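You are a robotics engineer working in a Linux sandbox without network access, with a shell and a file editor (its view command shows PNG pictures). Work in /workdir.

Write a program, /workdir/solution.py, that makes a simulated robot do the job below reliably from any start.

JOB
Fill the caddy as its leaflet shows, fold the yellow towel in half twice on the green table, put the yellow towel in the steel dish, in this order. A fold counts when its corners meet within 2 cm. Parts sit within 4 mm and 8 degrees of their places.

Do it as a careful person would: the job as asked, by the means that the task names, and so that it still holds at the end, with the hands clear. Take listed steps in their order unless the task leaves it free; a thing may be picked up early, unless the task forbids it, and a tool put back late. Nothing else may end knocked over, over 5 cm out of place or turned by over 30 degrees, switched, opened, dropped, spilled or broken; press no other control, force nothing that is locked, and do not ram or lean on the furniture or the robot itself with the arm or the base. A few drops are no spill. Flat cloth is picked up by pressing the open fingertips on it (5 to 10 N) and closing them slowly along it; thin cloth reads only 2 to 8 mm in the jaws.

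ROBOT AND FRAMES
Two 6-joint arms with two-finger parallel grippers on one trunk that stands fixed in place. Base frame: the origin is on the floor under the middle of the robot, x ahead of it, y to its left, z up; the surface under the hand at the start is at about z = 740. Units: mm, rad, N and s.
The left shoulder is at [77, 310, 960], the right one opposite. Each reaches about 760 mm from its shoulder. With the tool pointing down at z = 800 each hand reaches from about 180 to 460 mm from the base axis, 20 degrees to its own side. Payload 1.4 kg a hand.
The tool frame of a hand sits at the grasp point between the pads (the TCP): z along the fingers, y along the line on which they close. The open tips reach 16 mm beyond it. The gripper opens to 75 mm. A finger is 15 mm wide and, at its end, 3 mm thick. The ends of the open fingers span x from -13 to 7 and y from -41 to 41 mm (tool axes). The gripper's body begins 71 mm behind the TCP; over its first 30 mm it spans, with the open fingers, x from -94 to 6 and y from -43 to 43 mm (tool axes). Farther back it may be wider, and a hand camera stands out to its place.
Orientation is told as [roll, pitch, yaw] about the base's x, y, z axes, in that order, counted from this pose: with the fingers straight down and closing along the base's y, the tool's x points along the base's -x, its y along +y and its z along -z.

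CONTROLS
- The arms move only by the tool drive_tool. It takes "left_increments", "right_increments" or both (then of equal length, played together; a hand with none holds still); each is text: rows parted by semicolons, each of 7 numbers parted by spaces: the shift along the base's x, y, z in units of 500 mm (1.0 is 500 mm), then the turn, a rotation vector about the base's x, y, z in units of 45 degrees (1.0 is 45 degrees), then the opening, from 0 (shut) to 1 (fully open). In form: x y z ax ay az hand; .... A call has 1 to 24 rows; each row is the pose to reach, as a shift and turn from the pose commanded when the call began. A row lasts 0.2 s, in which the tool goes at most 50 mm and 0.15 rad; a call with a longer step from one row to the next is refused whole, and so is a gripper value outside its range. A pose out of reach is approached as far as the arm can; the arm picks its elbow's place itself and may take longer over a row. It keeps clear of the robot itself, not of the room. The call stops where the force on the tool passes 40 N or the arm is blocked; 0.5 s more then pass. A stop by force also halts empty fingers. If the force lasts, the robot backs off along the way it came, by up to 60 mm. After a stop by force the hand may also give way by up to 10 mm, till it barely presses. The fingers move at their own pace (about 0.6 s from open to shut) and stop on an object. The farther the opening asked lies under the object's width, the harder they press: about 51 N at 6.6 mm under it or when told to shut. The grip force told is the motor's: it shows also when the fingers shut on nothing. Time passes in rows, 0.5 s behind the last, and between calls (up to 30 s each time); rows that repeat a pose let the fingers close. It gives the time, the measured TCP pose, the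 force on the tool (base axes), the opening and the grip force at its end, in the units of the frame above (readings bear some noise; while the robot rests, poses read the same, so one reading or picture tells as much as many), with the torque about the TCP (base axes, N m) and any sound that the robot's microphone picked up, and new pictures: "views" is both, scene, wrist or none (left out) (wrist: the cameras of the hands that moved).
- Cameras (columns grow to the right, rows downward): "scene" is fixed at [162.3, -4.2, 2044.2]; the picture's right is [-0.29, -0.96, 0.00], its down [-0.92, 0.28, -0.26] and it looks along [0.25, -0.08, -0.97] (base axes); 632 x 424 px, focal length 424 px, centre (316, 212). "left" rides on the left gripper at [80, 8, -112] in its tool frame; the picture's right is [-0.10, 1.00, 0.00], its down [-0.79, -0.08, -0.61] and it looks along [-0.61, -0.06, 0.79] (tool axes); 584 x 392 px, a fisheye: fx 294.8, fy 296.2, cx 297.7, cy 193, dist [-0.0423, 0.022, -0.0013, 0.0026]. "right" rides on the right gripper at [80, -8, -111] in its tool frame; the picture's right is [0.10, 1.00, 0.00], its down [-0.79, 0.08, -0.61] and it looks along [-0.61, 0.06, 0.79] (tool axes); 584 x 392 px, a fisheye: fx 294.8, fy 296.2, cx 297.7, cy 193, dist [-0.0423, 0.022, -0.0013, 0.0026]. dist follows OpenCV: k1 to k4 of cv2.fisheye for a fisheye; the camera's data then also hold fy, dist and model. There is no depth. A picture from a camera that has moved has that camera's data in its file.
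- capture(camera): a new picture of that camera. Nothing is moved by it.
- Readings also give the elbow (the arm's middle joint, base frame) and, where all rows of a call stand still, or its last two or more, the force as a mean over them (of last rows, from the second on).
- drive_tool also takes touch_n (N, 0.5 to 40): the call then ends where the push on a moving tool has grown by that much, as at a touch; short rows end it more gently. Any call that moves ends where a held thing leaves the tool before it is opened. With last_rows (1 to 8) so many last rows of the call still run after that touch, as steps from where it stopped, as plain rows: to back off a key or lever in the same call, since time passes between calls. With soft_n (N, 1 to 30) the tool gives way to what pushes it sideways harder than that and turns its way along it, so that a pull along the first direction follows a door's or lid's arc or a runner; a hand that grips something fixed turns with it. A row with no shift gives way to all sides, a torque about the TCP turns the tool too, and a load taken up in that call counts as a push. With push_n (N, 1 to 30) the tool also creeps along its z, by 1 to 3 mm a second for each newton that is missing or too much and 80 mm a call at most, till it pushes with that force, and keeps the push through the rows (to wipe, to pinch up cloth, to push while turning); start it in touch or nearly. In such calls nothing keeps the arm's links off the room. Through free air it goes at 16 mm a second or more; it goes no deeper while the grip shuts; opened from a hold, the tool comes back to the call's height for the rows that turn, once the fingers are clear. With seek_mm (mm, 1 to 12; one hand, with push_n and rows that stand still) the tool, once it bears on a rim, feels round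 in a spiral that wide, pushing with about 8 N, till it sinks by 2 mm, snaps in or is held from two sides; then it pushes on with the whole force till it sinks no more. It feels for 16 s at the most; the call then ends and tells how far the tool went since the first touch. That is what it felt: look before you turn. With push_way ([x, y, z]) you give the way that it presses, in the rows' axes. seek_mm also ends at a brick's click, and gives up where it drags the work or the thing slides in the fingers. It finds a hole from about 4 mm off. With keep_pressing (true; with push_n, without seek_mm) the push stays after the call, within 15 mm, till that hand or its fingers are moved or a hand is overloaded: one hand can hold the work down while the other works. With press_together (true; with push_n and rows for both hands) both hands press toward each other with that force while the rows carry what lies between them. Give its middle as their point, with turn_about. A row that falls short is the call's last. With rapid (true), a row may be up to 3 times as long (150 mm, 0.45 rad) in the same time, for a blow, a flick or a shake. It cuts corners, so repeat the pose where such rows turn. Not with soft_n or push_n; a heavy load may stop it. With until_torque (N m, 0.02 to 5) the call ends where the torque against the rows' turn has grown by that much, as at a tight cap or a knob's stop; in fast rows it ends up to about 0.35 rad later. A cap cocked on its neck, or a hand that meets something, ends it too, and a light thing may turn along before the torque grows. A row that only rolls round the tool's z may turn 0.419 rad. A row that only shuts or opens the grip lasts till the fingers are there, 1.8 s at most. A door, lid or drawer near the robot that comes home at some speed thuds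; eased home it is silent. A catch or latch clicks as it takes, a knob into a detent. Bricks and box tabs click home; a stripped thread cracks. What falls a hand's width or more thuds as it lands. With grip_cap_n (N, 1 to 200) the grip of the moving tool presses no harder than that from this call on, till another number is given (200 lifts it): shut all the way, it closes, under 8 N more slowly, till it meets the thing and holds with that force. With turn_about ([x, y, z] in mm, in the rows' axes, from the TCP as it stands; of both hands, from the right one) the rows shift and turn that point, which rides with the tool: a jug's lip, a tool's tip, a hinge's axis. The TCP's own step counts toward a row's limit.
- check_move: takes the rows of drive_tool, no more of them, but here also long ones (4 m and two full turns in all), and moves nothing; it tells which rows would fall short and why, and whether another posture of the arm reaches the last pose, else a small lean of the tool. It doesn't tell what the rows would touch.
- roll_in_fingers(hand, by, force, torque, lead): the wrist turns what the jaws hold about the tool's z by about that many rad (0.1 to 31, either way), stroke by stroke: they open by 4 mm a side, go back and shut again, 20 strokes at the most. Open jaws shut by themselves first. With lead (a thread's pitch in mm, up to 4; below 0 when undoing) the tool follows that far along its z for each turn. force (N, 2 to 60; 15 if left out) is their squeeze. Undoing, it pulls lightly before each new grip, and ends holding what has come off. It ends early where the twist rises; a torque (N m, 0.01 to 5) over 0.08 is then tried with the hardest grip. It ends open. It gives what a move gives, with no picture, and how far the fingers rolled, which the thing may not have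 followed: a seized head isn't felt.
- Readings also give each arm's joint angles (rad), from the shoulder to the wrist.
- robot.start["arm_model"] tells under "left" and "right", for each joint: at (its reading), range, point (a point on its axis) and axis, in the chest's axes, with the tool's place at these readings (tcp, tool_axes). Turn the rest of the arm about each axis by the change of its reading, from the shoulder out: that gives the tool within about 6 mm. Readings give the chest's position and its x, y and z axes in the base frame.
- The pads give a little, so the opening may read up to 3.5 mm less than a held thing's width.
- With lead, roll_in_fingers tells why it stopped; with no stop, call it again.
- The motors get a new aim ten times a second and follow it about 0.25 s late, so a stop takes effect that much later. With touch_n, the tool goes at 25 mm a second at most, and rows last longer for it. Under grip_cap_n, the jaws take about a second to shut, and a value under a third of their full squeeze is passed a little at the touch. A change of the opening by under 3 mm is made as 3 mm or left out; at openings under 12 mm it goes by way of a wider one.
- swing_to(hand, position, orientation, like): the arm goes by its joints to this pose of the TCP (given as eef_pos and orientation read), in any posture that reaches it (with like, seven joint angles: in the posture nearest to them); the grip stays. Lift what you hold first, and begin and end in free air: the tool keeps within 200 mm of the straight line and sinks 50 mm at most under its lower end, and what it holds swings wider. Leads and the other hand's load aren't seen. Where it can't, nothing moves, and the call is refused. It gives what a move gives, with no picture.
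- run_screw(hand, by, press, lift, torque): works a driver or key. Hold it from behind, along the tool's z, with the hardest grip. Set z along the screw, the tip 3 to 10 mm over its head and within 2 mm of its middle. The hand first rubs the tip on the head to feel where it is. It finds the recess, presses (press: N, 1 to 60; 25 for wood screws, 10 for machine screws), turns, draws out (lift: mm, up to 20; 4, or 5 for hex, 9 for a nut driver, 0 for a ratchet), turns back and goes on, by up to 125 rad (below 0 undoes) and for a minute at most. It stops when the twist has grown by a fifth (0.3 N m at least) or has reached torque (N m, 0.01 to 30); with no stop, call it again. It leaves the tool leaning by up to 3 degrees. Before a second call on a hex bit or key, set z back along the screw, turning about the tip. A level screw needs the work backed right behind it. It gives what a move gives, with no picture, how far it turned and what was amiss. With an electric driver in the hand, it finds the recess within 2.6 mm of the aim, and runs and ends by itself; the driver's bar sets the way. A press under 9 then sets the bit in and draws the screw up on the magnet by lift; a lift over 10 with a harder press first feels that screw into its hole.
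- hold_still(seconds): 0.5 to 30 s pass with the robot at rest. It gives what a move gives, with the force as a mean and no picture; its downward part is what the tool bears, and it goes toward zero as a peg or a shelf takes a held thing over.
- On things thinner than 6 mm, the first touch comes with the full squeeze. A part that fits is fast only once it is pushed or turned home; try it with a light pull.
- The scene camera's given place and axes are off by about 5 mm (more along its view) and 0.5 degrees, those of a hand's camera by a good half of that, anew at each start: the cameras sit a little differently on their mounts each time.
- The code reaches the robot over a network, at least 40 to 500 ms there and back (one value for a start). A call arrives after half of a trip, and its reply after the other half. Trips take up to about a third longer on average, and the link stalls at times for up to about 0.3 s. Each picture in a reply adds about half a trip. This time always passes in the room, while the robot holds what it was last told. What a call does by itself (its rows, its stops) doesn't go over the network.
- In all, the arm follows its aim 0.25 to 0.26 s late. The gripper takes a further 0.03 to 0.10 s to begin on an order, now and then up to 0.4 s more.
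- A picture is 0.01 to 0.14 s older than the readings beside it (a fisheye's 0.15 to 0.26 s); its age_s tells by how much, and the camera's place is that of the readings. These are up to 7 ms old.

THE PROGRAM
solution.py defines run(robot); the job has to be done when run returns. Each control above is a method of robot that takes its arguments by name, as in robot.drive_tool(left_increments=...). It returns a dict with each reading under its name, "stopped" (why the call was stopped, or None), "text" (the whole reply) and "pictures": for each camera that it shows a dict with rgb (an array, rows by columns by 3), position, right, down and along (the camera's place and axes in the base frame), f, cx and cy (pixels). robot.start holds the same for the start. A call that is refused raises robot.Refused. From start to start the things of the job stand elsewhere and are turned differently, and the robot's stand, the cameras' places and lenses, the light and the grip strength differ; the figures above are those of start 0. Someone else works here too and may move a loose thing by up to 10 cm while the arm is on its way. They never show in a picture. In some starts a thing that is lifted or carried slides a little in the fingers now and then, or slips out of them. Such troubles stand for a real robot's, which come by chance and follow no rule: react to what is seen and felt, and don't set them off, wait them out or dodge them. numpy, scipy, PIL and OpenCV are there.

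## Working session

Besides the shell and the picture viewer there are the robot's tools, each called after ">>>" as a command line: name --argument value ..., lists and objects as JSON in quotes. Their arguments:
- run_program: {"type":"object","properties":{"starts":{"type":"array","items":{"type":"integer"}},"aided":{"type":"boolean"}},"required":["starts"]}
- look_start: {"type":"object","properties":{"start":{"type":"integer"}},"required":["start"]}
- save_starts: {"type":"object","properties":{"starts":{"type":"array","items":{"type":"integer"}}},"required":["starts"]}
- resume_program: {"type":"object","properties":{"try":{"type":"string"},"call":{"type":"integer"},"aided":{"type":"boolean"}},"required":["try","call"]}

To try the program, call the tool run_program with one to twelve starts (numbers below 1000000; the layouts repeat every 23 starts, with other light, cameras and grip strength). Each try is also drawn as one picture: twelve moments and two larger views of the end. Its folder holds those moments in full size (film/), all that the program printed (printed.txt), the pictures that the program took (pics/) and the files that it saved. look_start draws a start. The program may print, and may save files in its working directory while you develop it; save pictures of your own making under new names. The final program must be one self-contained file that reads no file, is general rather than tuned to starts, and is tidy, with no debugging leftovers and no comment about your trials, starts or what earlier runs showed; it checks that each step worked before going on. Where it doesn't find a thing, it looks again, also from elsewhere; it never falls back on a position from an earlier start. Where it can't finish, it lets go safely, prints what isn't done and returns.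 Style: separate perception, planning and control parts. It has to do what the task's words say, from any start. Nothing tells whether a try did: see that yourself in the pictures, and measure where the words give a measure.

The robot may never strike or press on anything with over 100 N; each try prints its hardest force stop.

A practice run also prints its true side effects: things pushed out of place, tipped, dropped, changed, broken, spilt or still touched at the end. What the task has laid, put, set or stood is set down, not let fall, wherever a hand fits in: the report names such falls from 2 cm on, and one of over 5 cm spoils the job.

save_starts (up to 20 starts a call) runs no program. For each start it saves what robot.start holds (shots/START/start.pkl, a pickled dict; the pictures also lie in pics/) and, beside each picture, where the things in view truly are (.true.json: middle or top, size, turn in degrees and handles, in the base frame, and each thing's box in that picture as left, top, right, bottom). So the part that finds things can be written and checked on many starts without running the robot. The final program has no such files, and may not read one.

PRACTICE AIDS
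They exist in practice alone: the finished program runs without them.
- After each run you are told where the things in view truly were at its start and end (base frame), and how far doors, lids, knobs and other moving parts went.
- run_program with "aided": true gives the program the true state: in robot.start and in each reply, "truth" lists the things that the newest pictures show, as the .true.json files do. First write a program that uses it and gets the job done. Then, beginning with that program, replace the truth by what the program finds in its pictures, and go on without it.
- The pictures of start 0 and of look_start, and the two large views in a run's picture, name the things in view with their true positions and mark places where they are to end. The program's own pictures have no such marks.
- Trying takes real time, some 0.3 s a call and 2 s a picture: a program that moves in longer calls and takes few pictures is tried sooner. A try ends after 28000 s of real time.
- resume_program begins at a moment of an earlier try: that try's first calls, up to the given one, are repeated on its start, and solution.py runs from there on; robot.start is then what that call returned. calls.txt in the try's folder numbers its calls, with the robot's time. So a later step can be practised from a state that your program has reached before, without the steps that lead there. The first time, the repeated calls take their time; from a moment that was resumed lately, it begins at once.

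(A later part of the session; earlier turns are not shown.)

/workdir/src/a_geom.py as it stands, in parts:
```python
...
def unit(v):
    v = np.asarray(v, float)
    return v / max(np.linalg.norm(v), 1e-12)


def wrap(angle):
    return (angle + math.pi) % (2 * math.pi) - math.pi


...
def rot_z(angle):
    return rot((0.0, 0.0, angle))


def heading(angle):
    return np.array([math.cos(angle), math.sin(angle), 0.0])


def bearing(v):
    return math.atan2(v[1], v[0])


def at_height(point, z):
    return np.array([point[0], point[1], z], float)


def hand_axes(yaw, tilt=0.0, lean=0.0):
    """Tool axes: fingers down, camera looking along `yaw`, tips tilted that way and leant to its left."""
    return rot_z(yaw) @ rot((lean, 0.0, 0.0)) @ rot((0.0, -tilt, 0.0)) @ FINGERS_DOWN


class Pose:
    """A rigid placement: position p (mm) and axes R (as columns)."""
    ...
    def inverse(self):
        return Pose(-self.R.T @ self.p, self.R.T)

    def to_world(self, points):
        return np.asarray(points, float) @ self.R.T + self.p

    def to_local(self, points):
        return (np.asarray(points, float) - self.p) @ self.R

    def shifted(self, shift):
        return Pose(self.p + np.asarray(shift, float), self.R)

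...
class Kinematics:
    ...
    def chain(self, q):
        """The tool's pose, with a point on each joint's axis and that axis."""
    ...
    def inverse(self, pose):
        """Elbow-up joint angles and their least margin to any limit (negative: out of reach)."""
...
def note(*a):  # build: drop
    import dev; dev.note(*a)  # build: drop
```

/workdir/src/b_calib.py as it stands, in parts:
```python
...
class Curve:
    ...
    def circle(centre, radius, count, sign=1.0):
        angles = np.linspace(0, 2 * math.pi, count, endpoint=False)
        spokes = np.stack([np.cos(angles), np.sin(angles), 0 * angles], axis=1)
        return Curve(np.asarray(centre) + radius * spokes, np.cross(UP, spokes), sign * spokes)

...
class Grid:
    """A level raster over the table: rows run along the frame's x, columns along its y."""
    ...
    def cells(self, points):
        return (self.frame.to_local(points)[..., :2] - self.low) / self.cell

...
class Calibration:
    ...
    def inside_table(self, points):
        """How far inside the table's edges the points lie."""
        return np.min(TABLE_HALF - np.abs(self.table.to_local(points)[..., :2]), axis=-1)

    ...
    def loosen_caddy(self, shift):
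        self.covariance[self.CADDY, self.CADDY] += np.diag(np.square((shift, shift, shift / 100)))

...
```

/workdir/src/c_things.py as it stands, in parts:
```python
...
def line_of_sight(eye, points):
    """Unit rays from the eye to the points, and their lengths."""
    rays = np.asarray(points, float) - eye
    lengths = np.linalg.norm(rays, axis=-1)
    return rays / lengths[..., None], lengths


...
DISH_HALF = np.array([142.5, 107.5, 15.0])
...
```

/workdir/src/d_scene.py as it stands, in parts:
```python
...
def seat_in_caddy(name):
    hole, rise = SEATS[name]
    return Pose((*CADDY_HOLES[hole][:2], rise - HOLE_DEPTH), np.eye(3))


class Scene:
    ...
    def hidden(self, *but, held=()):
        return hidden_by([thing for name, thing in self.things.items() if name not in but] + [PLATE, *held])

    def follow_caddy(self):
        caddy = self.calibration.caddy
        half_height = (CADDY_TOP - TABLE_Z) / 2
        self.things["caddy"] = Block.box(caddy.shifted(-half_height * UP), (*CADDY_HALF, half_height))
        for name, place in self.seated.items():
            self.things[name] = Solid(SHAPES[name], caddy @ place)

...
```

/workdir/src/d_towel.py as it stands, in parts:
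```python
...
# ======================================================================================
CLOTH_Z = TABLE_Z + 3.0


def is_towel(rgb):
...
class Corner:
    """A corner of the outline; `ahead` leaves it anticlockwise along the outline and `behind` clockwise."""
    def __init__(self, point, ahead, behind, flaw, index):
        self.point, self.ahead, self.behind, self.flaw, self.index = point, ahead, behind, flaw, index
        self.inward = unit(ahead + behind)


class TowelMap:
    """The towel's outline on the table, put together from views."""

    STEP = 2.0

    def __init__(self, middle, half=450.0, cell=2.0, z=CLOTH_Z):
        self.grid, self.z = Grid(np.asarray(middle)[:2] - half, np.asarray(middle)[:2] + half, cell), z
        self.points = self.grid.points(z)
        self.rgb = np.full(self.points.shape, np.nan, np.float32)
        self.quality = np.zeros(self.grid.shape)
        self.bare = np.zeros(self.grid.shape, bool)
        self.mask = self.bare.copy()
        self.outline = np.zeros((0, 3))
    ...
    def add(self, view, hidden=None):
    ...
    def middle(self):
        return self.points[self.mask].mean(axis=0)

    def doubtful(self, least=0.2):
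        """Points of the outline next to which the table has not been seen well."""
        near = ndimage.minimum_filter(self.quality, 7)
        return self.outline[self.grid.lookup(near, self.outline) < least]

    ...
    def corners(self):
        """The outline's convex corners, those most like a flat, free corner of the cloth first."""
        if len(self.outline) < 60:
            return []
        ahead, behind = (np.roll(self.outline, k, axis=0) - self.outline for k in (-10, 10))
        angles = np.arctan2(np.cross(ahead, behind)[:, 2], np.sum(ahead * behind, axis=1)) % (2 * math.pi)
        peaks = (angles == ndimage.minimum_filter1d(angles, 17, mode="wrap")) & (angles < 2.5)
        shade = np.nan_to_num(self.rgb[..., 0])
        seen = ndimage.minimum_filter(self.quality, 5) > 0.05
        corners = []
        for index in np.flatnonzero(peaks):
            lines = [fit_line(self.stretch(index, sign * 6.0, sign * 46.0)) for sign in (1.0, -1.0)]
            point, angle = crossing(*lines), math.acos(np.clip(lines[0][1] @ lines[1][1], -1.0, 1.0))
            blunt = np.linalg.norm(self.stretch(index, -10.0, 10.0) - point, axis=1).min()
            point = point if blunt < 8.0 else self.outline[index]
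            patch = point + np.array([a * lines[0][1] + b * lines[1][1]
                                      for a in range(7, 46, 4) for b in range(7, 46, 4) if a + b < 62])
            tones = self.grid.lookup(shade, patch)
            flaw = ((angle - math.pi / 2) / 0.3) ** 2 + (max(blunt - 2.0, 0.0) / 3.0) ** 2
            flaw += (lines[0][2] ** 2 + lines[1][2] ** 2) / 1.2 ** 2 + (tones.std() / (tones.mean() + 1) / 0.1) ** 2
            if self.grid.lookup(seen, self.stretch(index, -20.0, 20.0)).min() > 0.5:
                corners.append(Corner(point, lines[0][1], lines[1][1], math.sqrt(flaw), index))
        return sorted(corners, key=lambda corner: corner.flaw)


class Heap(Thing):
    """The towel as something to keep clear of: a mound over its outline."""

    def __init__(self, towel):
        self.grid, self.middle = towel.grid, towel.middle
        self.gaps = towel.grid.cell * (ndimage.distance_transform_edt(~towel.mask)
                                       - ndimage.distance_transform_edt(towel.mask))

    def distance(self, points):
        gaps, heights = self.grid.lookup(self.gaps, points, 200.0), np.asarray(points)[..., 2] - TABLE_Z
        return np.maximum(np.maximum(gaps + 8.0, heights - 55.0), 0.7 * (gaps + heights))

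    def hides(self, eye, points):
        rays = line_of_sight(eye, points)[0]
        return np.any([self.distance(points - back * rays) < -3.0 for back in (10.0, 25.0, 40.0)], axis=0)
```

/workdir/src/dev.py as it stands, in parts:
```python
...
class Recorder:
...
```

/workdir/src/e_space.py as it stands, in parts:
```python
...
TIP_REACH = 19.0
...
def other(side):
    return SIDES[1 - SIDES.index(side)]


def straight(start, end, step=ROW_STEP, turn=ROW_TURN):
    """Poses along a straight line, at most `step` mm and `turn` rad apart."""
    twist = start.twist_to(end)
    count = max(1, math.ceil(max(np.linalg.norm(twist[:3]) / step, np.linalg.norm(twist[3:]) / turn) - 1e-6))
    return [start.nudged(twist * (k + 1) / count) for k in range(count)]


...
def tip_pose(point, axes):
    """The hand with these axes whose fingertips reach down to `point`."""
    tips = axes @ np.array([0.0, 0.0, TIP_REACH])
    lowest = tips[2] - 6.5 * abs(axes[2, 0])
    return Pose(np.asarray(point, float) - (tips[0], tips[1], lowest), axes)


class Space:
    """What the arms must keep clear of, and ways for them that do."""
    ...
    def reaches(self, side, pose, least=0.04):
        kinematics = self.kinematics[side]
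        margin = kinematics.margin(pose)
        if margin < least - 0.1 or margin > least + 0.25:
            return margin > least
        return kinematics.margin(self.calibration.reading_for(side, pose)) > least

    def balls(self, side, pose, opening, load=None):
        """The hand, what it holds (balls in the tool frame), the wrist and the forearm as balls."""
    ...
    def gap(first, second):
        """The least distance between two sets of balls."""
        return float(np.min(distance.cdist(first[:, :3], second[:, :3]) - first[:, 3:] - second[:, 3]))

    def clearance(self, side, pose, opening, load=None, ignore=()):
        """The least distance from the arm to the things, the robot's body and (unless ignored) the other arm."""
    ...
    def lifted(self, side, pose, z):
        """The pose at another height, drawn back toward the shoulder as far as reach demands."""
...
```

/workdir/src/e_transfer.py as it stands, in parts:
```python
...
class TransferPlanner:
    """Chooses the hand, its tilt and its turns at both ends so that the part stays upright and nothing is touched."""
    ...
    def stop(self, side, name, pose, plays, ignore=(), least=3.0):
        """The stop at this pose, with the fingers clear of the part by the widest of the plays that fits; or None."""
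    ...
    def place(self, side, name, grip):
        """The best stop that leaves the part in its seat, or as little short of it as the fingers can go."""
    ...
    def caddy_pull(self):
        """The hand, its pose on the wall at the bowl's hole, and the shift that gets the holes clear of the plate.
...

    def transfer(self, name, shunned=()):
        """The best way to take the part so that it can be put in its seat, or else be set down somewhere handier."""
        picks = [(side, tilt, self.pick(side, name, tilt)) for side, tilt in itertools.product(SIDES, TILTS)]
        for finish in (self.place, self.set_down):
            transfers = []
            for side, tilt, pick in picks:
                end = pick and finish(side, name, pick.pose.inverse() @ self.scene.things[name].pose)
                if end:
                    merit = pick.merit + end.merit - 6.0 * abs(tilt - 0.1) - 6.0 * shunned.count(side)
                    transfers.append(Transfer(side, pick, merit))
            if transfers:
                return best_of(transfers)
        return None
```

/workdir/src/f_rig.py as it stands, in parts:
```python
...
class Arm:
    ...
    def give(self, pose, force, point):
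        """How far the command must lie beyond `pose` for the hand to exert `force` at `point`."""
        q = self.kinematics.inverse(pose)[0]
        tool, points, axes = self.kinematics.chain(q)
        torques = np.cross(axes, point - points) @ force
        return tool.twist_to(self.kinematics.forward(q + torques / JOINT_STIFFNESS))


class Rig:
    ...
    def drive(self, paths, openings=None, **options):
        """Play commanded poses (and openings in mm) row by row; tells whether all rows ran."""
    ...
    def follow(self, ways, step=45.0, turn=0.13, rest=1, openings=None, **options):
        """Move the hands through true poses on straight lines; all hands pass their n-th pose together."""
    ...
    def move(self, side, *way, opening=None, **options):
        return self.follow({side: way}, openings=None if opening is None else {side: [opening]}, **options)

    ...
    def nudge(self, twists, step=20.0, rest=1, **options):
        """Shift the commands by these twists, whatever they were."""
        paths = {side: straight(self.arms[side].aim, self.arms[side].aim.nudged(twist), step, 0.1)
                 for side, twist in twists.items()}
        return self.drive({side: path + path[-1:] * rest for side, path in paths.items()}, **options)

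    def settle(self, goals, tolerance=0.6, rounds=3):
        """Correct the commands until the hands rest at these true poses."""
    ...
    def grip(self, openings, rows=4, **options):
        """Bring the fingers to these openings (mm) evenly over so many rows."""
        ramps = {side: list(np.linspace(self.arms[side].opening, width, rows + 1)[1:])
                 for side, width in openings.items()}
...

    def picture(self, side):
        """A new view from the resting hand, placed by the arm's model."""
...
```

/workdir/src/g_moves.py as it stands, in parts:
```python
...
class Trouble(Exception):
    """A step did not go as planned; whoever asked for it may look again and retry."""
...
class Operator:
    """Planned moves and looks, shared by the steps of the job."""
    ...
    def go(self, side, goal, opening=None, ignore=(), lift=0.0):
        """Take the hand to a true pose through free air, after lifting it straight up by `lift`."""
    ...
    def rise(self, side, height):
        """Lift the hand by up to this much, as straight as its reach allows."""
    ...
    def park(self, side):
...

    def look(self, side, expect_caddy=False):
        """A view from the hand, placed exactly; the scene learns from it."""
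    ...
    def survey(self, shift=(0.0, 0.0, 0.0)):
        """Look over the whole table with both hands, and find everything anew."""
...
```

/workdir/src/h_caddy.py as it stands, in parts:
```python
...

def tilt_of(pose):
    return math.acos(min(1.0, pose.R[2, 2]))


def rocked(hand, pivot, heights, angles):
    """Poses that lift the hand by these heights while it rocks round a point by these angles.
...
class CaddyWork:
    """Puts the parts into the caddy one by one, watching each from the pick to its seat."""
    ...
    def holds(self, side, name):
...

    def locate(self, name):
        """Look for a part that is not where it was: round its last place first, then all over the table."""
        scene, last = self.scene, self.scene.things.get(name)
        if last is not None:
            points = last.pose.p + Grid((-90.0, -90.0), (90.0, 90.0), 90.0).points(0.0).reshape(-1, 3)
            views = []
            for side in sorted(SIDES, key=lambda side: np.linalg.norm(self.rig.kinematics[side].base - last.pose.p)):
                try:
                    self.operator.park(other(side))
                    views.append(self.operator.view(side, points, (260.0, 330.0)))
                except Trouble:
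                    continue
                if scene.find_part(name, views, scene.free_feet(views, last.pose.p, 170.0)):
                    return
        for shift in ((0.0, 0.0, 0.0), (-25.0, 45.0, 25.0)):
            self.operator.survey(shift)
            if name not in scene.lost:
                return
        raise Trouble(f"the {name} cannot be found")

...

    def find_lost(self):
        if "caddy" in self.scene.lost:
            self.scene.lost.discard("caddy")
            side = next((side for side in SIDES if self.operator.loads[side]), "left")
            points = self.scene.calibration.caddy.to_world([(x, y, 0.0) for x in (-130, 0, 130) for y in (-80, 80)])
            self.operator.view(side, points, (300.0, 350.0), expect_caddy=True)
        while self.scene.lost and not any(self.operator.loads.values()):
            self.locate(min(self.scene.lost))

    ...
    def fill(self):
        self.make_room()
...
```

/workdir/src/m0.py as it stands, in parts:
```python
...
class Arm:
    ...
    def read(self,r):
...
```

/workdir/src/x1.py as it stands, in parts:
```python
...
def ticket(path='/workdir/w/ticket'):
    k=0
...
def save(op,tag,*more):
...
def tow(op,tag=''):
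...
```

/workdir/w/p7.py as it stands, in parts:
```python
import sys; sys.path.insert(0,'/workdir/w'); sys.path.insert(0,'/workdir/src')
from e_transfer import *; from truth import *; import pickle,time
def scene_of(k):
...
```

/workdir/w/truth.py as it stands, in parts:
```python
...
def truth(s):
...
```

```bash
cd /workdir && python - <<'E'
p='src/d_towel.py'; s=open(p).read()
s=s.replace('''CLOTH_Z = TABLE_Z + 3.0
''','''CLOTH_Z = TABLE_Z + 3.0
TOWEL_WIDTH, TOWEL_LENGTH = 278.0, 385.0
''')
s=s.replace('''        self.inward = unit(ahead + behind)

''','''        self.inward = unit(ahead + behind)

    def placed(self, pose):
        return Corner(pose.to_world(self.point), pose.R @ self.ahead, pose.R @ self.behind, self.flaw, self.index)


class Hem:
    """A short side of the towel that lies free between two corners, named as seen from outside the cloth."""

    def __init__(self, left, right):
        self.left, self.right = left, right
        self.along = unit(right.point - left.point)
        self.flaw = left.flaw + right.flaw

''')
s=s.replace('''        return sorted(corners, key=lambda corner: corner.flaw)

''','''        return sorted(corners, key=lambda corner: corner.flaw)

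    def corner_near(self, point, reach=30.0):
        near = [corner for corner in self.corners() if np.linalg.norm((corner.point - point)[:2]) < reach]
        return near[0] if near else None

    def hems(self, worst=3.0):
        """The stretches of the outline that are short sides of the towel, the flattest first."""
        hems = []
        for left, right in itertools.permutations([corner for corner in self.corners() if corner.flaw < worst], 2):
            hem, span = Hem(left, right), np.linalg.norm(right.point - left.point)
            run = self.STEP * ((right.index - left.index) % len(self.outline))
            if -35.0 < span - TOWEL_WIDTH < 12.0 and run < 1.15 * span:
                if min(left.ahead @ hem.along, -right.behind @ hem.along) > 0.87:
                    hems.append(hem)
        return sorted(hems, key=lambda hem: hem.flaw)

''')
open(p,'w').write(s)

p='src/e_transfer.py'; s=open(p).read()
s=s.replace('''    def transfer(self, name, shunned=()):''','''    def caddy_push(self, y):
        """The hand that slides the filled caddy farthest toward this y, with its first and last pose; or None.

        The open fingers push on an end of the caddy, with their straight edges or, tilted, with their sloping ones.
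        """
        space, caddy = self.space, self.scene.calibration.caddy
        need = y - caddy.p[1]
        way = caddy.R[:, 0] * np.sign(caddy.R[1, 0] * need)
        face = at_height(caddy.p - way * CADDY_HALF[0], TABLE_Z + 11.0)
        square = rot_z(math.atan(way[0] / way[1]))
        pushes = []
        for side, (sign, tilt) in itertools.product(SIDES, ((-1, 0.0), (-1, -0.15), (1, 0.6), (1, 0.75))):
            touch = tip_pose(face - 7.0 * way, hand_axes(bearing(sign * way), tilt))
            first = touch.shifted(-12.0 * way)
            room = min(space.clearance(side, pose, FULL_OPENING, ignore=("caddy", "towel", "arm"))
                       for pose in (touch, first.shifted(50.0 * UP), first))
            if room < 3.0 or not all(space.reaches(side, first.shifted(rise * UP), 0.1) for rise in (0.0, 50.0)):
                continue
            for share in (1.0, 0.8, 0.6, 0.4, 0.2):
                last = Pose(caddy.p + (0.0, share * need, 0.0), square) @ touch.shifted(-caddy.p)
                if all(space.reaches(side, pose, 0.1) and space.clearance(
                        side, pose, FULL_OPENING, ignore=(*SEATS, "caddy", "towel", "arm")) > 3.0
                       for pose in straight(touch, last) + [last.shifted(50.0 * UP - 12.0 * way)]):
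                    pushes.append((10.0 * share - abs(tilt) + 0.02 * min(room, 15.0), side, first, last))
                    break
        return max(pushes, key=lambda push: push[0])[1:] if pushes else None

    def transfer(self, name, shunned=()):''')
open(p,'w').write(s)

p='src/h_caddy.py'; s=open(p).read()
s=s.replace('''    def find_lost(self):''','''    def push_caddy(self, side, first, last):
        """Slide the filled caddy along the table with the open fingers, and find it at its new place."""
        rig, calibration = self.rig, self.scene.calibration
        planned = calibration.caddy
        self.operator.park(other(side))
        self.operator.go(side, first.shifted(50.0 * UP), FULL_OPENING, ignore=("towel",))
        view = self.operator.look(side, expect_caddy=True)
        note('push', side, first.p, last.p, view.shows_caddy, calibration.caddy.p - planned.p)
        if np.linalg.norm(calibration.caddy.p - planned.p) > 8.0:
            raise Trouble("the caddy has been moved")
        rig.move(side, first, step=15.0)
        way = unit(last.p - first.p)
        rig.move(side, first.shifted(16.0 * way), step=6.0, rest=0)
        rig.move(side, last, step=11.0, rest=2)
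        hand = rig.hand(side)
        moved = hand @ first.shifted(12.0 * way).inverse() @ planned
        calibration.state[calibration.CADDY] = (*moved.p[:2], bearing(moved.R[:, 0]))
        calibration.loosen_caddy(8.0)
        self.scene.follow_caddy()
        back = hand.shifted(-14.0 * way)
        rig.move(side, back, back.shifted(50.0 * UP), step=15.0)
        self.scene.lost.add("caddy")
        self.find_lost()
        note('pushed', moved.p, calibration.state[calibration.CADDY])

    def slide_to(self, y):
        """Slide the filled caddy sideways till its middle is at this y; tells whether it got there."""
        for _ in range(5):
            if abs(self.scene.calibration.caddy.p[1] - y) < 15.0:
                return True
            push = self.planner.caddy_push(y)
            if push is None:
                break
            try:
                self.push_caddy(*push)
            except Trouble as trouble:
                print(f"Trying again: {trouble}.")
        return False

    def find_lost(self):''')
s=s.replace('''            self.operator.view(side, points, (300.0, 350.0), expect_caddy=True)''','''            self.operator.park(other(side))
            self.operator.view(side, points, (300.0, 350.0), expect_caddy=True)''')
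open(p,'w').write(s)
E
sed -i 's/^from e_transfer import/from e_cloth import/' src/f_rig.py
cat > src/e_cloth.py <<'E'
from e_transfer import *  # build: drop

# ======================================================================================
# Planning: pinching, dragging and folding cloth
# ======================================================================================
PINCH_OPENING = 40.0
EDGE_INSET, END_INSET = 16.0, 5.0
SIGHT_HEIGHT = 90.0


def tilt_of(pose):
    """The angle between the pose's z axis and the vertical."""
    return math.acos(min(1.0, abs(pose.R[2, 2])))


def pinch_point(corner, closing, opening):
    """The middle between two fingertips that both stand on the cloth at this corner and close along one of its hems."""
    across = unit(np.cross(UP, closing))
    across *= np.sign(across @ corner.inward)
    beside = max(corner.ahead, corner.behind, key=lambda hem: hem @ across)
    return at_height(corner.point + (opening / 2 + END_INSET) * closing
                     + EDGE_INSET * beside / max(beside @ across, 0.7), CLOTH_Z - 2.0)


class Drag:
    """A corner's way over the table: which of its hems the fingers close along, their sense, and the hand's poses."""

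    def __init__(self, side, corner, hem, sense, way, cost):
        self.side, self.corner, self.hem, self.sense, self.way, self.cost = side, corner, hem, sense, way, cost


class ClothPlanner:
    """Chooses where the towel is folded, and the hands' poses on it."""

    def __init__(self, space):
        self.space, self.scene = space, space.scene

    def site(self):
        """The middle of the folded towel's near side, and the least y of the caddy's middle that leaves room for it."""
        table, dish = self.scene.calibration.table.p, self.scene.things["dish"].pose
        dish_edge = dish.p[1] + np.abs(dish.R[1, :2]) @ DISH_HALF[:2]
        room = TOWEL_WIDTH / 2 + 75.0 + CADDY_HALF[0]
        farthest = table[1] + TABLE_HALF[1] - CADDY_HALF[0] - 30.0
        y = max(min(-70.0, farthest - room), dish_edge + TOWEL_WIDTH / 2 + 35.0)
        return np.array([max(300.0, table[0] - TABLE_HALF[0] + 70.0), y, CLOTH_Z]), min(y + room, farthest)

    def hand_at(self, side, point, yaw, rise=0.0, lean=False, least_tilt=0.0, most_tilt=0.85):
        """The least tilted hand with this yaw and its fingertips at the point that can also rise so far; or None.

        Without `lean` it tilts about the line on which the fingers close, so that both tips stay level.
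        """
        azimuth = self.space.kinematics[side].azimuth(point)
        for tilt in np.arange(least_tilt, most_tilt + 0.01, 0.05):
            axes = (rot(-tilt * heading(azimuth + math.pi / 2)) @ hand_axes(yaw) if lean
                    else hand_axes(yaw, tilt * np.sign(math.cos(yaw - azimuth))))
            pose = tip_pose(point, axes)
            if self.space.reaches(side, pose, 0.1) and self.space.reaches(side, pose.shifted(rise * UP), 0.06):
                return pose
        return None

    def free(self, side, pose, opening=PINCH_OPENING):
        return self.space.clearance(side, pose, opening, ignore=("towel", "arm")) > 6.0

    def corner_hand(self, side, corner, hem, sense, opening=PINCH_OPENING):
        """The hand that pinches the corner along its hem "ahead" or "behind", with its y axis that way (sense 1) or back."""
        closing = getattr(corner, hem)
        pose = self.hand_at(side, pinch_point(corner, closing, opening), bearing(sense * closing) - math.pi / 2, 45.0,
                            most_tilt=0.65)
        return pose if pose is not None and self.free(side, pose, opening) else None

    def drag(self, side, corner, end, inward, slack=(0.0, 0.3, -0.3, 0.6, -0.6, 0.9, -0.9)):
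        """The best drag that leaves the corner at `end` with the cloth about toward `inward`; or None."""
        drags = []
        for hem, sense in itertools.product(("ahead", "behind"), (1.0, -1.0)):
            first = self.corner_hand(side, corner, hem, sense)
            if first is None:
                continue
            tips = first.to_world(TIP_REACH * UP)
            for turn in slack:
                whole = wrap(bearing(inward) + turn - bearing(corner.inward))
                yaw, goal = bearing(first.R[:, 1]) - math.pi / 2, end + rot_z(whole) @ (tips - corner.point)
                count = 2 + int(np.linalg.norm(goal - tips) / 70.0)
                way = [self.hand_at(side, at_height(tips + k / count * (goal - tips), CLOTH_Z + 18.0 * (k < count)),
                                    yaw + k / count * whole, 45.0, lean=True) for k in range(1, count + 1)]
                if all(pose is not None and self.free(side, pose) for pose in way):
                    cost = abs(turn) + 2.0 * tilt_of(first) + tilt_of(way[-1]) + 3.0 * abs(way[-1].R[2, 1])
                    drags.append(Drag(side, corner, hem, sense, way, cost))
                    break
        return min(drags, key=lambda drag: drag.cost, default=None)

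    def room(self, points):
        """The least distance of points on the table from its edges and from the things on it."""
        gaps = [thing.distance(points + 5.0 * UP) for name, thing in self.scene.things.items() if name != "towel"]
        return float(np.min([*gaps, self.scene.calibration.inside_table(points)]))

    def stretch(self, corner):
        """The best drag that draws the corner out of the heap, so that the hem behind it straightens; or None."""
        anchor = corner.point + 165.0 * corner.behind
        choices = []
        for turn, length in itertools.product(np.arange(-0.9, 1.21, 0.15), (130.0, 160.0, 190.0, 220.0)):
            end = corner.point - length * (rot_z(turn) @ corner.behind)
            span, back = np.linalg.norm(end - anchor), unit(anchor - end)
            room = self.room(np.linspace(end, end + min(span, TOWEL_WIDTH) * back, 12))
            merit = min(span, 350.0) + 1.5 * min(room, 45.0) - 25.0 * abs(turn - 0.3)
            merit -= 0.5 * max(np.linalg.norm((end - self.space.kinematics["right"].base)[:2]) - 580.0, 0.0)
            if room > 5.0:
                choices.append((merit, end, rot_z(-math.pi / 4) @ back))
        for side in SIDES[::-1]:
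            for merit, end, inward in sorted(choices, key=lambda choice: -choice[0])[:12]:
                drag = self.drag(side, corner, end, inward)
                if drag is not None:
                    return drag
        return None
E
cat > src/i_towel.py <<'E'
from h_caddy import *  # build: drop

# ======================================================================================
# Control: spreading and folding the towel
# ======================================================================================
OUTWARD = {"left": 1.0, "right": -1.0}


class Hold:
    """Cloth in a hand: the opening that gathered it, and the hand's pose when it did."""

    def __init__(self, pose, opening, corner=None):
        self.pose, self.opening, self.corner = pose, opening, corner


class ClothHands:
    """The ways in which the hands take cloth and leave it."""

    def __init__(self, operator):
        self.operator, self.rig, self.scene, self.space = operator, operator.rig, operator.scene, operator.space
        self.planner = ClothPlanner(self.space)
        self.holds = {}

    def map_towel(self, middle, size=150.0, side="right", cell=2.0):
        """Look at the towel from above till all of its outline is well seen."""
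        self.operator.park(other(side))
        towel = TowelMap(middle, 225.0 * cell, cell)
        points = Grid(np.subtract(middle[:2], size), np.add(middle[:2], size), size).points(CLOTH_Z).reshape(-1, 3)
        for _ in range(4):
            towel.add(self.operator.view(side, points, (300.0, 360.0, 420.0), towel.eyes), self.scene.hidden("towel"))
            if not towel.area:
                raise Trouble("the towel is not where it was")
            points = towel.doubtful(0.12)[::3]
            if len(points) < 2:
                break
            points = points + 25.0 * line_of_sight(towel.middle, points)[0]
        self.scene.things["towel"] = Heap(towel)
        return towel

    def sight(self, side, corner, reach=30.0):
        """The corner as the hand's own camera shows it now, in the arm's terms; or None."""
        view = self.operator.look(side)
        patch = TowelMap(corner.point, 130.0, 1.0)
        patch.add(view, self.scene.hidden("towel"))
        seen = patch.corner_near(corner.point, reach)
        return seen and seen.placed(view.slack)

    def press(self, poses, force):
        """Bring the fingertips down to these poses from just above, and press them on the cloth."""
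        rig = self.rig
        above = {side: pose.shifted(8.0 * UP) for side, pose in poses.items()}
        rig.follow({side: [pose] for side, pose in above.items()}, step=25.0)
        rig.settle(above, 1.0, 2)
        rig.nudge({side: rig.arms[side].give(pose, -force * UP, pose.to_world(FINGER_TIP * UP)) - 8.0 * np.eye(6)[2]
                   for side, pose in poses.items()}, step=10.0, rest=2)

    def pinch(self, side, pose, opening, force=6.0, lift=15.0):
        """Gather the cloth under the open fingertips and lift it a little; gives the thickness that they hold."""
        rig = self.rig
        self.press({side: pose}, force)
        if not rig.grip({side: 0.0}, round(opening / 7.0)):
            rig.grip({side: 0.0}, 2)
        rig.move(side, pose.shifted(lift * UP), step=12.0)
        note('pinch', side, opening, force, 'tilt', tilt_of(pose) * 57, 'width', rig.arms[side].width)
        return rig.arms[side].width

    def take_corner(self, side, corner, hem, sense):
        """Pinch the corner, with a wider opening each time that the fingers miss."""
        for opening in (PINCH_OPENING, PINCH_OPENING + 10.0, PINCH_OPENING + 20.0):
            pose = self.planner.corner_hand(side, corner, hem, sense, opening)
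            if pose is None:
                raise Trouble(f"the {side} hand cannot reach the towel's corner")
            self.operator.go(side, self.space.lifted(side, pose, pose.p[2] + SIGHT_HEIGHT), opening, ignore=("towel",))
            seen = self.sight(side, corner)
            note('sight', side, seen and (seen.point - corner.point, seen.flaw))
            corner = seen or corner
            pose = self.planner.corner_hand(side, corner, hem, sense, opening) or pose
            if self.pinch(side, pose, opening) > 1.0:
                self.holds[side] = Hold(pose, opening, corner)
                return
            self.rig.grip({side: opening}, 2)
            self.operator.rise(side, 40.0)
        raise Trouble(f"the {side} hand does not get hold of the towel")

    def check_holds(self):
        if any(self.rig.arms[side].width < 1.0 for side in self.holds):
            raise Trouble("the towel has slipped out of the fingers")

    def leave(self, poses, force=2.5, shifts=None):
        """Set the held cloth down and spread it again with the opening fingertips, which may shift meanwhile."""
        rig = self.rig
        self.press(poses, force)
        openings = {side: self.holds.pop(side).opening for side in poses}
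        shares = np.linspace(0.0, 1.0, 2 + round(max(openings.values()) / 7.0))[1:]
        shifts = shifts or {side: np.zeros(3) for side in poses}
        rig.drive({side: [rig.arms[side].aim.shifted(share * shifts[side]) for share in shares] for side in poses},
                  {side: list(rig.arms[side].width + shares * (openings[side] - rig.arms[side].width)) for side in poses})
        rig.follow({side: [pose.shifted(shifts[side] + rise * UP) for rise in (10.0, 45.0)] for side, pose in poses.items()},
                   step=15.0)

    def drag(self, drag):
        self.operator.park(other(drag.side))
        self.take_corner(drag.side, drag.corner, drag.hem, drag.sense)
        self.rig.move(drag.side, *drag.way[:-1], drag.way[-1].shifted(12.0 * UP), step=28.0)
        self.check_holds()
        self.leave({drag.side: drag.way[-1]}, 1.0)
E
python - <<'E'
p='/workdir/src/h_caddy.py'; s=open(p).read()
s=s.replace('''def tilt_of(pose):
    return math.acos(min(1.0, pose.R[2, 2]))


''','')
open(p,'w').write(s)
E
cat > w/p9.py <<'E'
import sys; sys.path.insert(0,'/workdir/w'); sys.path.insert(0,'/workdir/src')
from p7 import *; from e_cloth import *
np.set_printoptions(precision=0,suppress=True)
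for k in range(int(sys.argv[1]),23,2):
    sc,T=scene_of(k); sp=Space(sc); P=TransferPlanner(sp); C=ClothPlanner(sp); cal=sc.calibration; t=time.time(); out=[]
    pu=P.caddy_pull()
    if pu: cal.state[cal.CADDY][:2]+=pu[2][:2]
    for n in SEATS: sc.seated[n]=seat_in_caddy(n)
    sc.follow_caddy(); site,y=C.site(); y0=cal.caddy.p[1]
    def slide(y):
        for _ in range(3):
            if abs(cal.caddy.p[1]-y)<15: return
            p=P.caddy_push(y)
            if p is None: out.append('NOPUSH'); return
            way=unit(p[2].p-p[1].p); m=p[2]@p[1].shifted(12*way).inverse()@cal.caddy; cal.state[cal.CADDY]=(*m.p[:2],bearing(m.R[:,0])); sc.follow_caddy(); out.append(f'{p[0][0]}{tilt_of(p[1])*57:.0f}->{m.p[:2]}')
    if y>y0: slide(y)
    c=np.array(T['yellow towel']['own_corners']); b=unit(at_height(c[1]-c[2],0)); q=Corner(at_height(c[2],743),rot_z(-1.45)@b,b,0,0)
    d=C.stretch(q)
    if d:
        e=d.way[-1].to_world(19*UP); out.append(f'pull {d.side[0]} {e[:2]} span {np.linalg.norm(e-c[1])+28:.0f} t{tilt_of(d.way[-1])*57:.0f}')
        a=unit(at_height(e-c[1],0)); L=Corner(at_height(e-250*a,743),a,rot_z(1.57)@a,0,0)
        d=C.drag('right',L,site+(0,139,0),heading(-.5)); out.append(f'L {L.point[:2]} '+(f'cost {d.cost:.1f}' if d else 'NODRAG'))
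    else: out.append('NOPULL')
    if y>y0: slide(y0)
    print(k,site[:2],round(y0),*out,'%.0fs'%(time.time()-t),flush=True)
E
(python w/p9.py 0 > w/o0.txt 2>&1 & python w/p9.py 1 > w/o1.txt 2>&1; wait); cat w/o0.txt w/o1.txt
```

```text
0 [320. -70.] 148 l0->[334. 254.] pull r [ 669. -369.] span 350 t31 L [ 435. -281.] cost 0.0 l0->[334. 148.] 0s
2 [300. -70.] 381 pull r [ 707. -278.] span 376 t40 L [ 484. -163.] cost 0.0 0s
4 [300. -70.] 181 l0->[289. 254.] pull r [ 622. -401.] span 371 t23 L [ 418. -256.] cost 0.0 l0->[289. 181.] 0s
6 [300. -70.] 223 l0->[259. 254.] pull r [ 600. -287.] span 352 t14 L [ 382. -164.] cost 0.0 l0->[259. 223.] 0s
8 [300. -70.] 231 l0->[247. 254.] pull r [ 574. -290.] span 344 t9 L [ 363. -156.] cost 0.0 l0->[247. 231.] 0s
10 [300. -70.] 224 l0->[293. 254.] pull r [ 657. -317.] span 358 t28 L [ 422. -232.] cost 0.0 l0->[293. 224.] 0s
12 [ 300. -114.] 86 l0->[295. 210.] pull r [ 668. -481.] span 346 t37 L [ 433. -396.] cost 0.0 l0->[295.  86.] 0s
14 [300. -70.] -19 r34->[237. 254.] pull r [ 585. -405.] span 386 t14 L [ 359. -298.] cost 0.0 l0->[237.  90.] l34->[237. -19.] 0s
16 [320. -70.] 300 pull r [ 703. -306.] span 380 t40 L [ 480. -193.] cost 0.0 0s
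18 [300. -70.] 275 pull r [ 671. -336.] span 355 t28 L [ 477. -178.] cost 0.0 0s
20 [300. -70.] 131 l0->[281. 254.] pull r [ 628. -388.] span 366 t23 L [ 415. -257.] cost 0.0 l0->[281. 131.] 0s
22 [300. -70.] 184 l0->[292. 254.] pull r [ 691. -429.] span 369 t40 L [ 478. -298.] cost 0.0 l0->[292. 184.] 0s
1 [300. -70.] 180 l0->[310. 254.] pull r [ 759. -380.] span 344 t46 L [ 517. -318.] cost 0.0 l0->[310. 180.] 0s
3 [ 300. -114.] 109 l0->[249. 210.] pull r [ 546. -481.] span 368 t3 L [ 314. -387.] cost 0.0 l0->[249. 109.] 0s
5 [300. -70.] 71 r34->[375. 254.] pull r [ 614. -420.] span 341 t23 L [ 400. -290.] cost 0.0 l0->[375.  71.] 0s
7 [300. -70.] 35 l0->[307. 254.] pull r [ 638. -448.] span 370 t28 L [ 436. -301.] cost 0.0 l9->[307.  35.] 0s
9 [300. -70.] 181 NOPUSH pull r [ 669. -340.] span 373 t31 L [ 424. -292.] cost 0.0 0s
11 [320. -70.] 323 pull r [ 669. -257.] span 364 t31 L [ 442. -154.] cost 0.0 0s
13 [300. -70.] 181 l0->[295. 254.] pull r [ 526. -369.] span 351 t0 L [ 310. -245.] cost 0.0 l0->[295. 181.] 0s
15 [300. -70.] 253 pull r [ 645. -345.] span 368 t26 L [ 428. -221.] cost 0.0 0s
17 [ 300. -114.] -35 r34->[381. 210.] pull r [ 635. -502.] span 351 t31 L [ 430. -359.] cost 0.0 l34->[381. -35.] 0s
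19 [300. -70.] 267 pull r [ 678. -305.] span 351 t31 L [ 493. -136.] cost 0.1 0s
21 [300. -70.] 138 l0->[292. 254.] pull r [ 627. -397.] span 378 t23 L [ 437. -234.] cost 0.0 l0->[292. 138.] 0s
```

```bash
cd /workdir && python - <<'E'
p='src/e_transfer.py'; s=open(p).read()
s=s.replace('''        for side, (sign, tilt) in itertools.product(SIDES, ((-1, 0.0), (-1, -0.15), (1, 0.6), (1, 0.75))):
            touch = tip_pose(face - 7.0 * way, hand_axes(bearing(sign * way), tilt))
''','''        for side, (sign, tilt), off in itertools.product(SIDES, ((-1, 0.0), (-1, -0.15), (1, 0.6), (1, 0.75)), (0.0, 12.0)):
            touch = tip_pose(face - 7.0 * way + (off, 0.0, 0.0), hand_axes(bearing(sign * way), tilt))
''')
s=s.replace("pushes.append((10.0 * share - abs(tilt) + 0.02 * min(room, 15.0), side, first, last))","pushes.append((10.0 * share - abs(tilt) + 0.02 * min(room, 15.0) - 0.01 * off, side, first, last))")
open(p,'w').write(s)
E
python w/p9.py 9 | head -1
cat >> src/i_towel.py <<'E'


class TowelWork(ClothHands):
    """Spreads the towel, folds it twice and lays it in the dish."""

    MODE = "A"

    def grips(self):
        return {"A": {"left": ("ahead", -1.0), "right": ("behind", 1.0)}, "B": {"left": ("behind", 1.0), "right": ("ahead", -1.0)}}[self.MODE]

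    def insets(self, side):
        """How far the fingertips are from the held corner: along the hem and into the cloth, and the hem that they gathered."""
        opening = self.holds[side].opening
        return (opening / 2 + END_INSET, EDGE_INSET, opening / 2 - 3.0) if self.MODE == "A" else (EDGE_INSET, opening / 2 + END_INSET, 2.0)

    def within_reach(self, hem):
        hands = [self.planner.corner_hand(side, getattr(hem, side), *self.grips()[side]) for side in SIDES]
        if hem.along[1] > -0.7 or None in hands or max(map(tilt_of, hands)) > 0.5:
            return False
        return self.space.gap(*(self.space.balls(side, hand, PINCH_OPENING) for side, hand in zip(SIDES, hands))) > 30.0

    def free_hem(self, site):
        """Draw corners out of the heap till a short hem lies free where both hands reach it."""
        for _ in range(8):
            towel = self.map_towel(self.scene.things["towel"].middle)
            hems, corners = towel.hems(), towel.corners()
            self.log_map(towel, 'hems', [(hem.left.point[:2], hem.right.point[:2], round(hem.flaw, 1)) for hem in hems])
            drags = []
            for hem in sorted(hems, key=lambda hem: hem.flaw + 2.0 * hem.along[1]):
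                if self.within_reach(hem):
                    return hem
                ends = {side: site + (0.0, OUTWARD[side] * TOWEL_WIDTH / 2, 0.0) for side in SIDES}
                end = max(SIDES, key=lambda side: np.linalg.norm(ends[side] - getattr(hem, side).point) + 120.0 * (side == "left"))
                drags += [self.planner.drag(side, getattr(hem, end), ends[end], heading(-0.5 * OUTWARD[end])) for side in SIDES[::-1]]
            drag = next(filter(None, itertools.chain(drags, map(self.planner.stretch, corners[:4]))), None)
            if drag is None:
                raise Trouble("no corner of the towel can be taken")
            note('drag', drag.side, drag.corner.point, drag.corner.flaw, drag.way[-1].p)
            self.drag(drag)
        raise Trouble("no hem of the towel comes free")

    def both(self, corners, ahead, height, lean=True):
        """The hands that hold the hem stretched, `ahead` of these corner places and `height` above the table."""
        middle, along = (corners["left"] + corners["right"]) / 2, unit(at_height(corners["right"] - corners["left"], 0.0))
        forward, hands = np.cross(UP, along), {}
        for side in SIDES:
            inset, depth, gathered = self.insets(side)
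            point = middle - OUTWARD[side] * (TOWEL_WIDTH / 2 - inset - gathered) * along + (depth + ahead) * forward
            yaw = bearing(forward) - (self.MODE == "B") * OUTWARD[side] * math.pi / 2
            hands[side] = self.planner.hand_at(side, at_height(point, CLOTH_Z + height), yaw, 0.0 if lean else 45.0, lean, most_tilt=1.1)
            if hands[side] is None:
                raise Trouble(f"the {side} hand cannot carry the hem there")
        return hands

    def carry_hem(self, corners, way, step=28.0, rest=1):
        stops = [self.both(corners, *stop) for stop in way]
        if not self.rig.follow({side: [stop[side] for stop in stops] for side in SIDES}, step=step, rest=rest):
            note(self.rig.reply['text'][:300])
            raise Trouble("the hands were stopped with the towel")
        self.check_holds()

    def lower_corners(self, expected, reach):
        """The corners of the layer on the table, each as its own hand sees it; None where it does not."""
        found = {}
        for side in SIDES:
            seen = self.sight(side, Corner(expected[side], UP, UP, 0.0, 0), reach)
            square = seen is not None and seen.flaw < 3.0 and seen.inward @ heading(-OUTWARD[side] * math.pi / 4) > 0.85
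            found[side] = seen.point if square else None
        note('lower', found)
        return found

    def shake(self):
        rig = self.rig
        beats = [(30.0, 0.0, 20.0), (-30.0, 0.0, -45.0)] * 4 + [(0.0, 0.0, 0.0)] * 6
        rig.drive({side: [rig.arms[side].aim.shifted(beat) for beat in beats] for side in SIDES}, rapid=True)

    def first_fold(self, site, hem):
        """Hang the towel by the hem, lay its lower half on the table and bring the hem back over the lower corners."""
        self.operator.park("right")
        for side in SIDES:
            self.take_corner(side, getattr(hem, side), *self.grips()[side])
        self.check_holds()
        corners = {side: site + (0.0, OUTWARD[side] * TOWEL_WIDTH / 2, 0.0) for side in SIDES}
        drop = TOWEL_LENGTH - (16.0 if self.MODE == "A" else 45.0)
        self.carry_hem(corners, [(40.0, 110.0)])
        for attempt in range(3):
            self.carry_hem(corners, [(20.0, 250.0), (-45.0, drop + 20.0)], 35.0, 3)
            if attempt:
                self.shake()
            self.log('hang')
            self.carry_hem(corners, [(-20.0, drop - 25.0), (60.0, drop - 100.0), (170.0, drop - 200.0)], 25.0)
            self.log('apex')
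            self.carry_hem(corners, [(130.0, 105.0), (60.0, 65.0)], 22.0)
            for shift in (0.0, -45.0, 45.0):
                if shift:
                    self.carry_hem(corners, [(60.0 + shift, 65.0)], 22.0)
                lower = self.lower_corners({side: corners[side] + (shift, 0.0, 0.0) for side in SIDES}, 65.0)
                if all(point is not None for point in lower.values()):
                    break
            self.log('near', False)
            if all(point is not None for point in lower.values()) and abs(np.linalg.norm(lower["left"] - lower["right"]) - TOWEL_WIDTH) < 10.0:
                break
        else:
            self.carry_hem(corners, [(200.0, 60.0)])
            self.leave(self.both(corners, 200.0, 10.0), 0.0)
            return False
        self.carry_hem(lower, [(25.0, 30.0)], 15.0)
        again = self.lower_corners(lower, 15.0)
        lower = {side: lower[side] if again[side] is None else again[side] for side in SIDES}
        along = unit(lower["right"] - lower["left"])
        shifts = {side: -OUTWARD[side] * self.insets(side)[2] * along for side in SIDES}
        self.leave(self.both(lower, 0.0, 2.0, False), 2.5, shifts)
        self.log('left')
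        return True
E
cat > src/x2.py <<'E'
"""dev-only: towel experiments"""
from i_towel import *
from x1 import ticket,save,resume,tow
import dev,pickle,os
def top(op,M,tag):
    c=np.array(op.rig.robot.truth['yellow towel']['own_corners']); n=op.rig.robot.n
    im=np.nan_to_num(M.rgb).clip(0,255).astype(np.uint8)[::-1,::-1,::-1].copy(); px=lambda q:(int(M.grid.shape[1]-1-M.grid.cells(q)[1]),int(M.grid.shape[0]-1-M.grid.cells(q)[0]))
    for i,q in enumerate(c): cv2.circle(im,px(q),1,(0,0,255),-1); cv2.putText(im,str(i),(px(q)[0]+(-12,4,4,-12)[i],px(q)[1]+(12,-3,12,-3)[i]),0,.35,(0,0,255),1)
    for q in M.corners()[:5]: cv2.putText(im,'%.1f'%q.flaw,(px(q.point-30*q.inward)[0]-10,px(q.point-30*q.inward)[1]+4),0,.4,(255,255,255),1)
    o=px(M.middle); o=np.clip(o,150,M.grid.shape[0]-150); cv2.imwrite(f'top_{n:03d}_{tag}.png',im[o[1]-150:o[1]+150,o[0]-150:o[0]+150]); pickle.dump((M.grid,M.rgb,M.quality,M.bare,c),open(f'map_{n:03d}.pkl','wb'))
class Dev(TowelWork):
    def log(s,tag,shoot=True):
        if shoot:
            for k in SIDES: s.rig.picture(k)
        c=tow(s.operator,tag); note('   hands',*[s.rig.hand(k).to_world(19*UP) for k in SIDES],'e10',c[1]-c[0],'e23',c[2]-c[3]); return c
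    def log_map(s,M,tag,*more):
        c=tow(s.operator,tag); top(s.operator,M,tag); note('  ',*more,'maxgap',distance.pdist(c[:,:2]).max().round(),'e10',c[1]-c[0],'e23',c[2]-c[3],'e03',c[0]-c[3])
    def rect(s,tag,size=110):
        s.operator.park('left'); mid=at_height(s.rig.robot.truth['yellow towel']['centre'],743); M=s.map_towel(mid,size,cell=1.5)
        (cx,cy),(a,b),ang=cv2.minAreaRect(M.outline[:,:2].astype(np.float32)); ang=math.radians(ang)
        while ang>math.pi/4: ang-=math.pi/2; a,b=b,a
        while ang<-math.pi/4: ang+=math.pi/2; a,b=b,a
        F=Pose((cx,cy,CLOTH_Z),rot_z(ang)); s.log_map(M,tag,F.p,round(a),round(b),round(ang*57)); return F,a,b
    def grab(s,p,yaw,opening,force,tilt=0):
        P=s.planner.hand_at('right',p,yaw,45.,least_tilt=tilt); s.operator.go('right',P.shifted(40*UP),opening,ignore=('towel',)); w=s.pinch('right',P,opening,force); s.holds['right']=Hold(P,opening); return P,w
    def watch(s,p):
        P=s.planner.hand_at('left',at_height(p,860),-math.pi/2+.3,lean=True); 
        if P is None: return
        try: s.operator.go('left',Pose(P.p,hand_axes(-math.pi/2+.3,.75)),75.)
        except Trouble as e: note('nowatch',e)
    def shot(s,tag): s.rig.picture('left'); s.rig.picture('right'); c=tow(s.operator,tag); note('   tips',s.rig.hand('right').to_world(19*UP),s.rig.arms['right'].width)
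    def fold2(s,V):
        rig=s.rig; F,a,b=s.rect('f1'); save(s.operator,'f1'); yaw=bearing(F.R[:,0]); m=-a/2+90; W=lambda y,h:F.to_world((m,y,h)); s.watch(F.to_world((0,b/2+190,0)))
        H=lambda y,h,lean=0,tilt=0,yw=0:tip_pose(W(y,h),hand_axes(yaw+yw,tilt,lean))
        def R(y,h,yw=0): return s.planner.hand_at('right',W(y,h),yaw+yw,lean=True)
        if V==1:
            op=52; y0=b/2-op/2-4; P,w=s.grab(W(y0,2),yaw,op,9); y1=-b/2+op+4; t=tilt_of(P)
            rig.move('right',H(y0-20,45,.1,t),H(y0-60,80,.3,t),H(0,88,.5,t),step=18); s.shot('mid')
            rig.move('right',H(y1+35,60,.7,t),H(y1,20,.75,t),step=15); s.shot('low'); rig.grip({'right':26},3); s.shot('open')
            rig.move('right',H(y1-60,22,.75,t),H(y1-80,70,.75,t),step=12)
        if V==2:
            op=52; y0=b/2-14; P,w=s.grab(W(y0,2),yaw+math.pi/2,op,9); q=math.pi/2; y1=-b/2+14
            rig.move('right',H(y0-25,50,0,tilt_of(P),q),H(y0-70,95,0,.4,q),H(0,110,0,.6,q),step=18); s.shot('mid')
            rig.move('right',H(y1+50,75,0,.72,q),H(y1+8,22,0,.72,q),step=15); s.shot('low'); rig.grip({'right':60},6); s.shot('open')
            rig.move('right',H(y1-30,30,0,.72,q),H(y1-50,70,0,.72,q),step=12)
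        if V==3:
            op=56; y0=-b/2+op/2+4; P,w=s.grab(W(y0,2),yaw,op,9); drop=278-op-4
            rig.move('right',R(y0+10,100),R(y0-40,drop+15),step=25,rest=3); s.shot('hang')
            rig.move('right',R(y0-20,drop-20),R(y0+40,drop-75),R(y0+105,drop-135),step=18); s.shot('apex')
            rig.move('right',R(y0+80,60),R(y0+50,40),step=15); s.shot('low'); c=np.array(rig.robot.truth['yellow towel']['own_corners']); e=F.to_local(c[0])[1]+op/2+4
            s.leave({'right':s.planner.hand_at('right',W(e,10),yaw,45.)},4)
        if V==4:
            op=60; P,w=s.grab(W(0,2),yaw,op,9)
            rig.move('right',R(0,80),R(0,135),step=15,rest=3); s.shot('hang'); t=tilt_of(P)
            rig.move('right',H(20,105,-.2,t),H(70,55,-.5,t),H(105,20,-.75,t),step=15); s.shot('low'); rig.grip({'right':28},3); s.shot('open')
            rig.move('right',H(150,25,-.75,t),H(160,70,-.75,t),step=12)
        s.holds={}; s.shot('done')
    def carry(s,V):
        rig=s.rig; F,a,b=s.rect('f2',80); save(s.operator,'f2'); yaw=bearing(F.R[:,0])+(V%2)*math.pi/2; s.watch(F.to_world((0,b/2+230,0)))
        P,w=s.grab(F.to_world((-20,0,10)),yaw,70,12); rig.move('right',s.planner.hand_at('right',F.to_world((-20,0,160)),yaw,lean=True),step=15,rest=3); s.shot('lift')
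        d=s.scene.things['dish'].pose.p; rig.move('right',s.planner.hand_at('right',at_height(d,903),yaw,lean=True),step=25,rest=2)
        rig.move('right',s.planner.hand_at('right',at_height(d,790),yaw,45.),step=15); s.leave({'right':s.planner.hand_at('right',at_height(d,760),yaw,45.)},6); s.rect('dish',80)
def main(robot,mode,V):
    robot=dev.Recorder(robot); op=Operator(robot); op.survey(); work=CaddyWork(op); note('lost',op.scene.lost,'mode',mode,'V',V)
    ok=work.fill(); print('filled',ok,robot.n,mode,V)
    if not ok: return
    T=Dev(op); T.MODE=mode; site,y=T.planner.site(); home=op.calibration.caddy.p[1]
    if y>home: print('slid',work.slide_to(y))
    save(op,'caddy')
    try:
        for k in range(2):
            if T.first_fold(site,T.free_hem(site)): break
        else: return print('no fold')
        T.fold2(V); T.carry(V)
    except Trouble as e: print('TROUBLE',e,robot.n); note('TROUBLE',e)
E
cat > solution.py <<'E'
import sys; sys.path.insert(0,'/workdir/src')
from x2 import *
def run(robot):
    k=ticket(); main(robot,'AB'[k//4%2 if k<8 else k%2],k%4+1)
E
rm -f w/ticket_*; python -c "import solution"
```

```text
9 [300. -70.] 181 l0->[242. 254.] pull r [ 669. -340.] span 373 t31 L [ 424. -292.] cost 0.0 l0->[242. 181.] 0sTraceback (most recent call last):
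  File "/workdir/w/p9.py", line 25, in <module>
    print(k,site[:2],round(y0),*out,'%.0fs'%(time.time()-t),flush=True)
    ~~~~~^^^^^^^^^^^^^^^^^^^^^^^^^^^^^^^^^^^^^^^^^^^^^^^^^^^^^^^^^^^^^^
BrokenPipeError: [Errno 32] Broken pipe
Exception ignored on flushing sys.stdout:
BrokenPipeError: [Errno 32] Broken pipe
```

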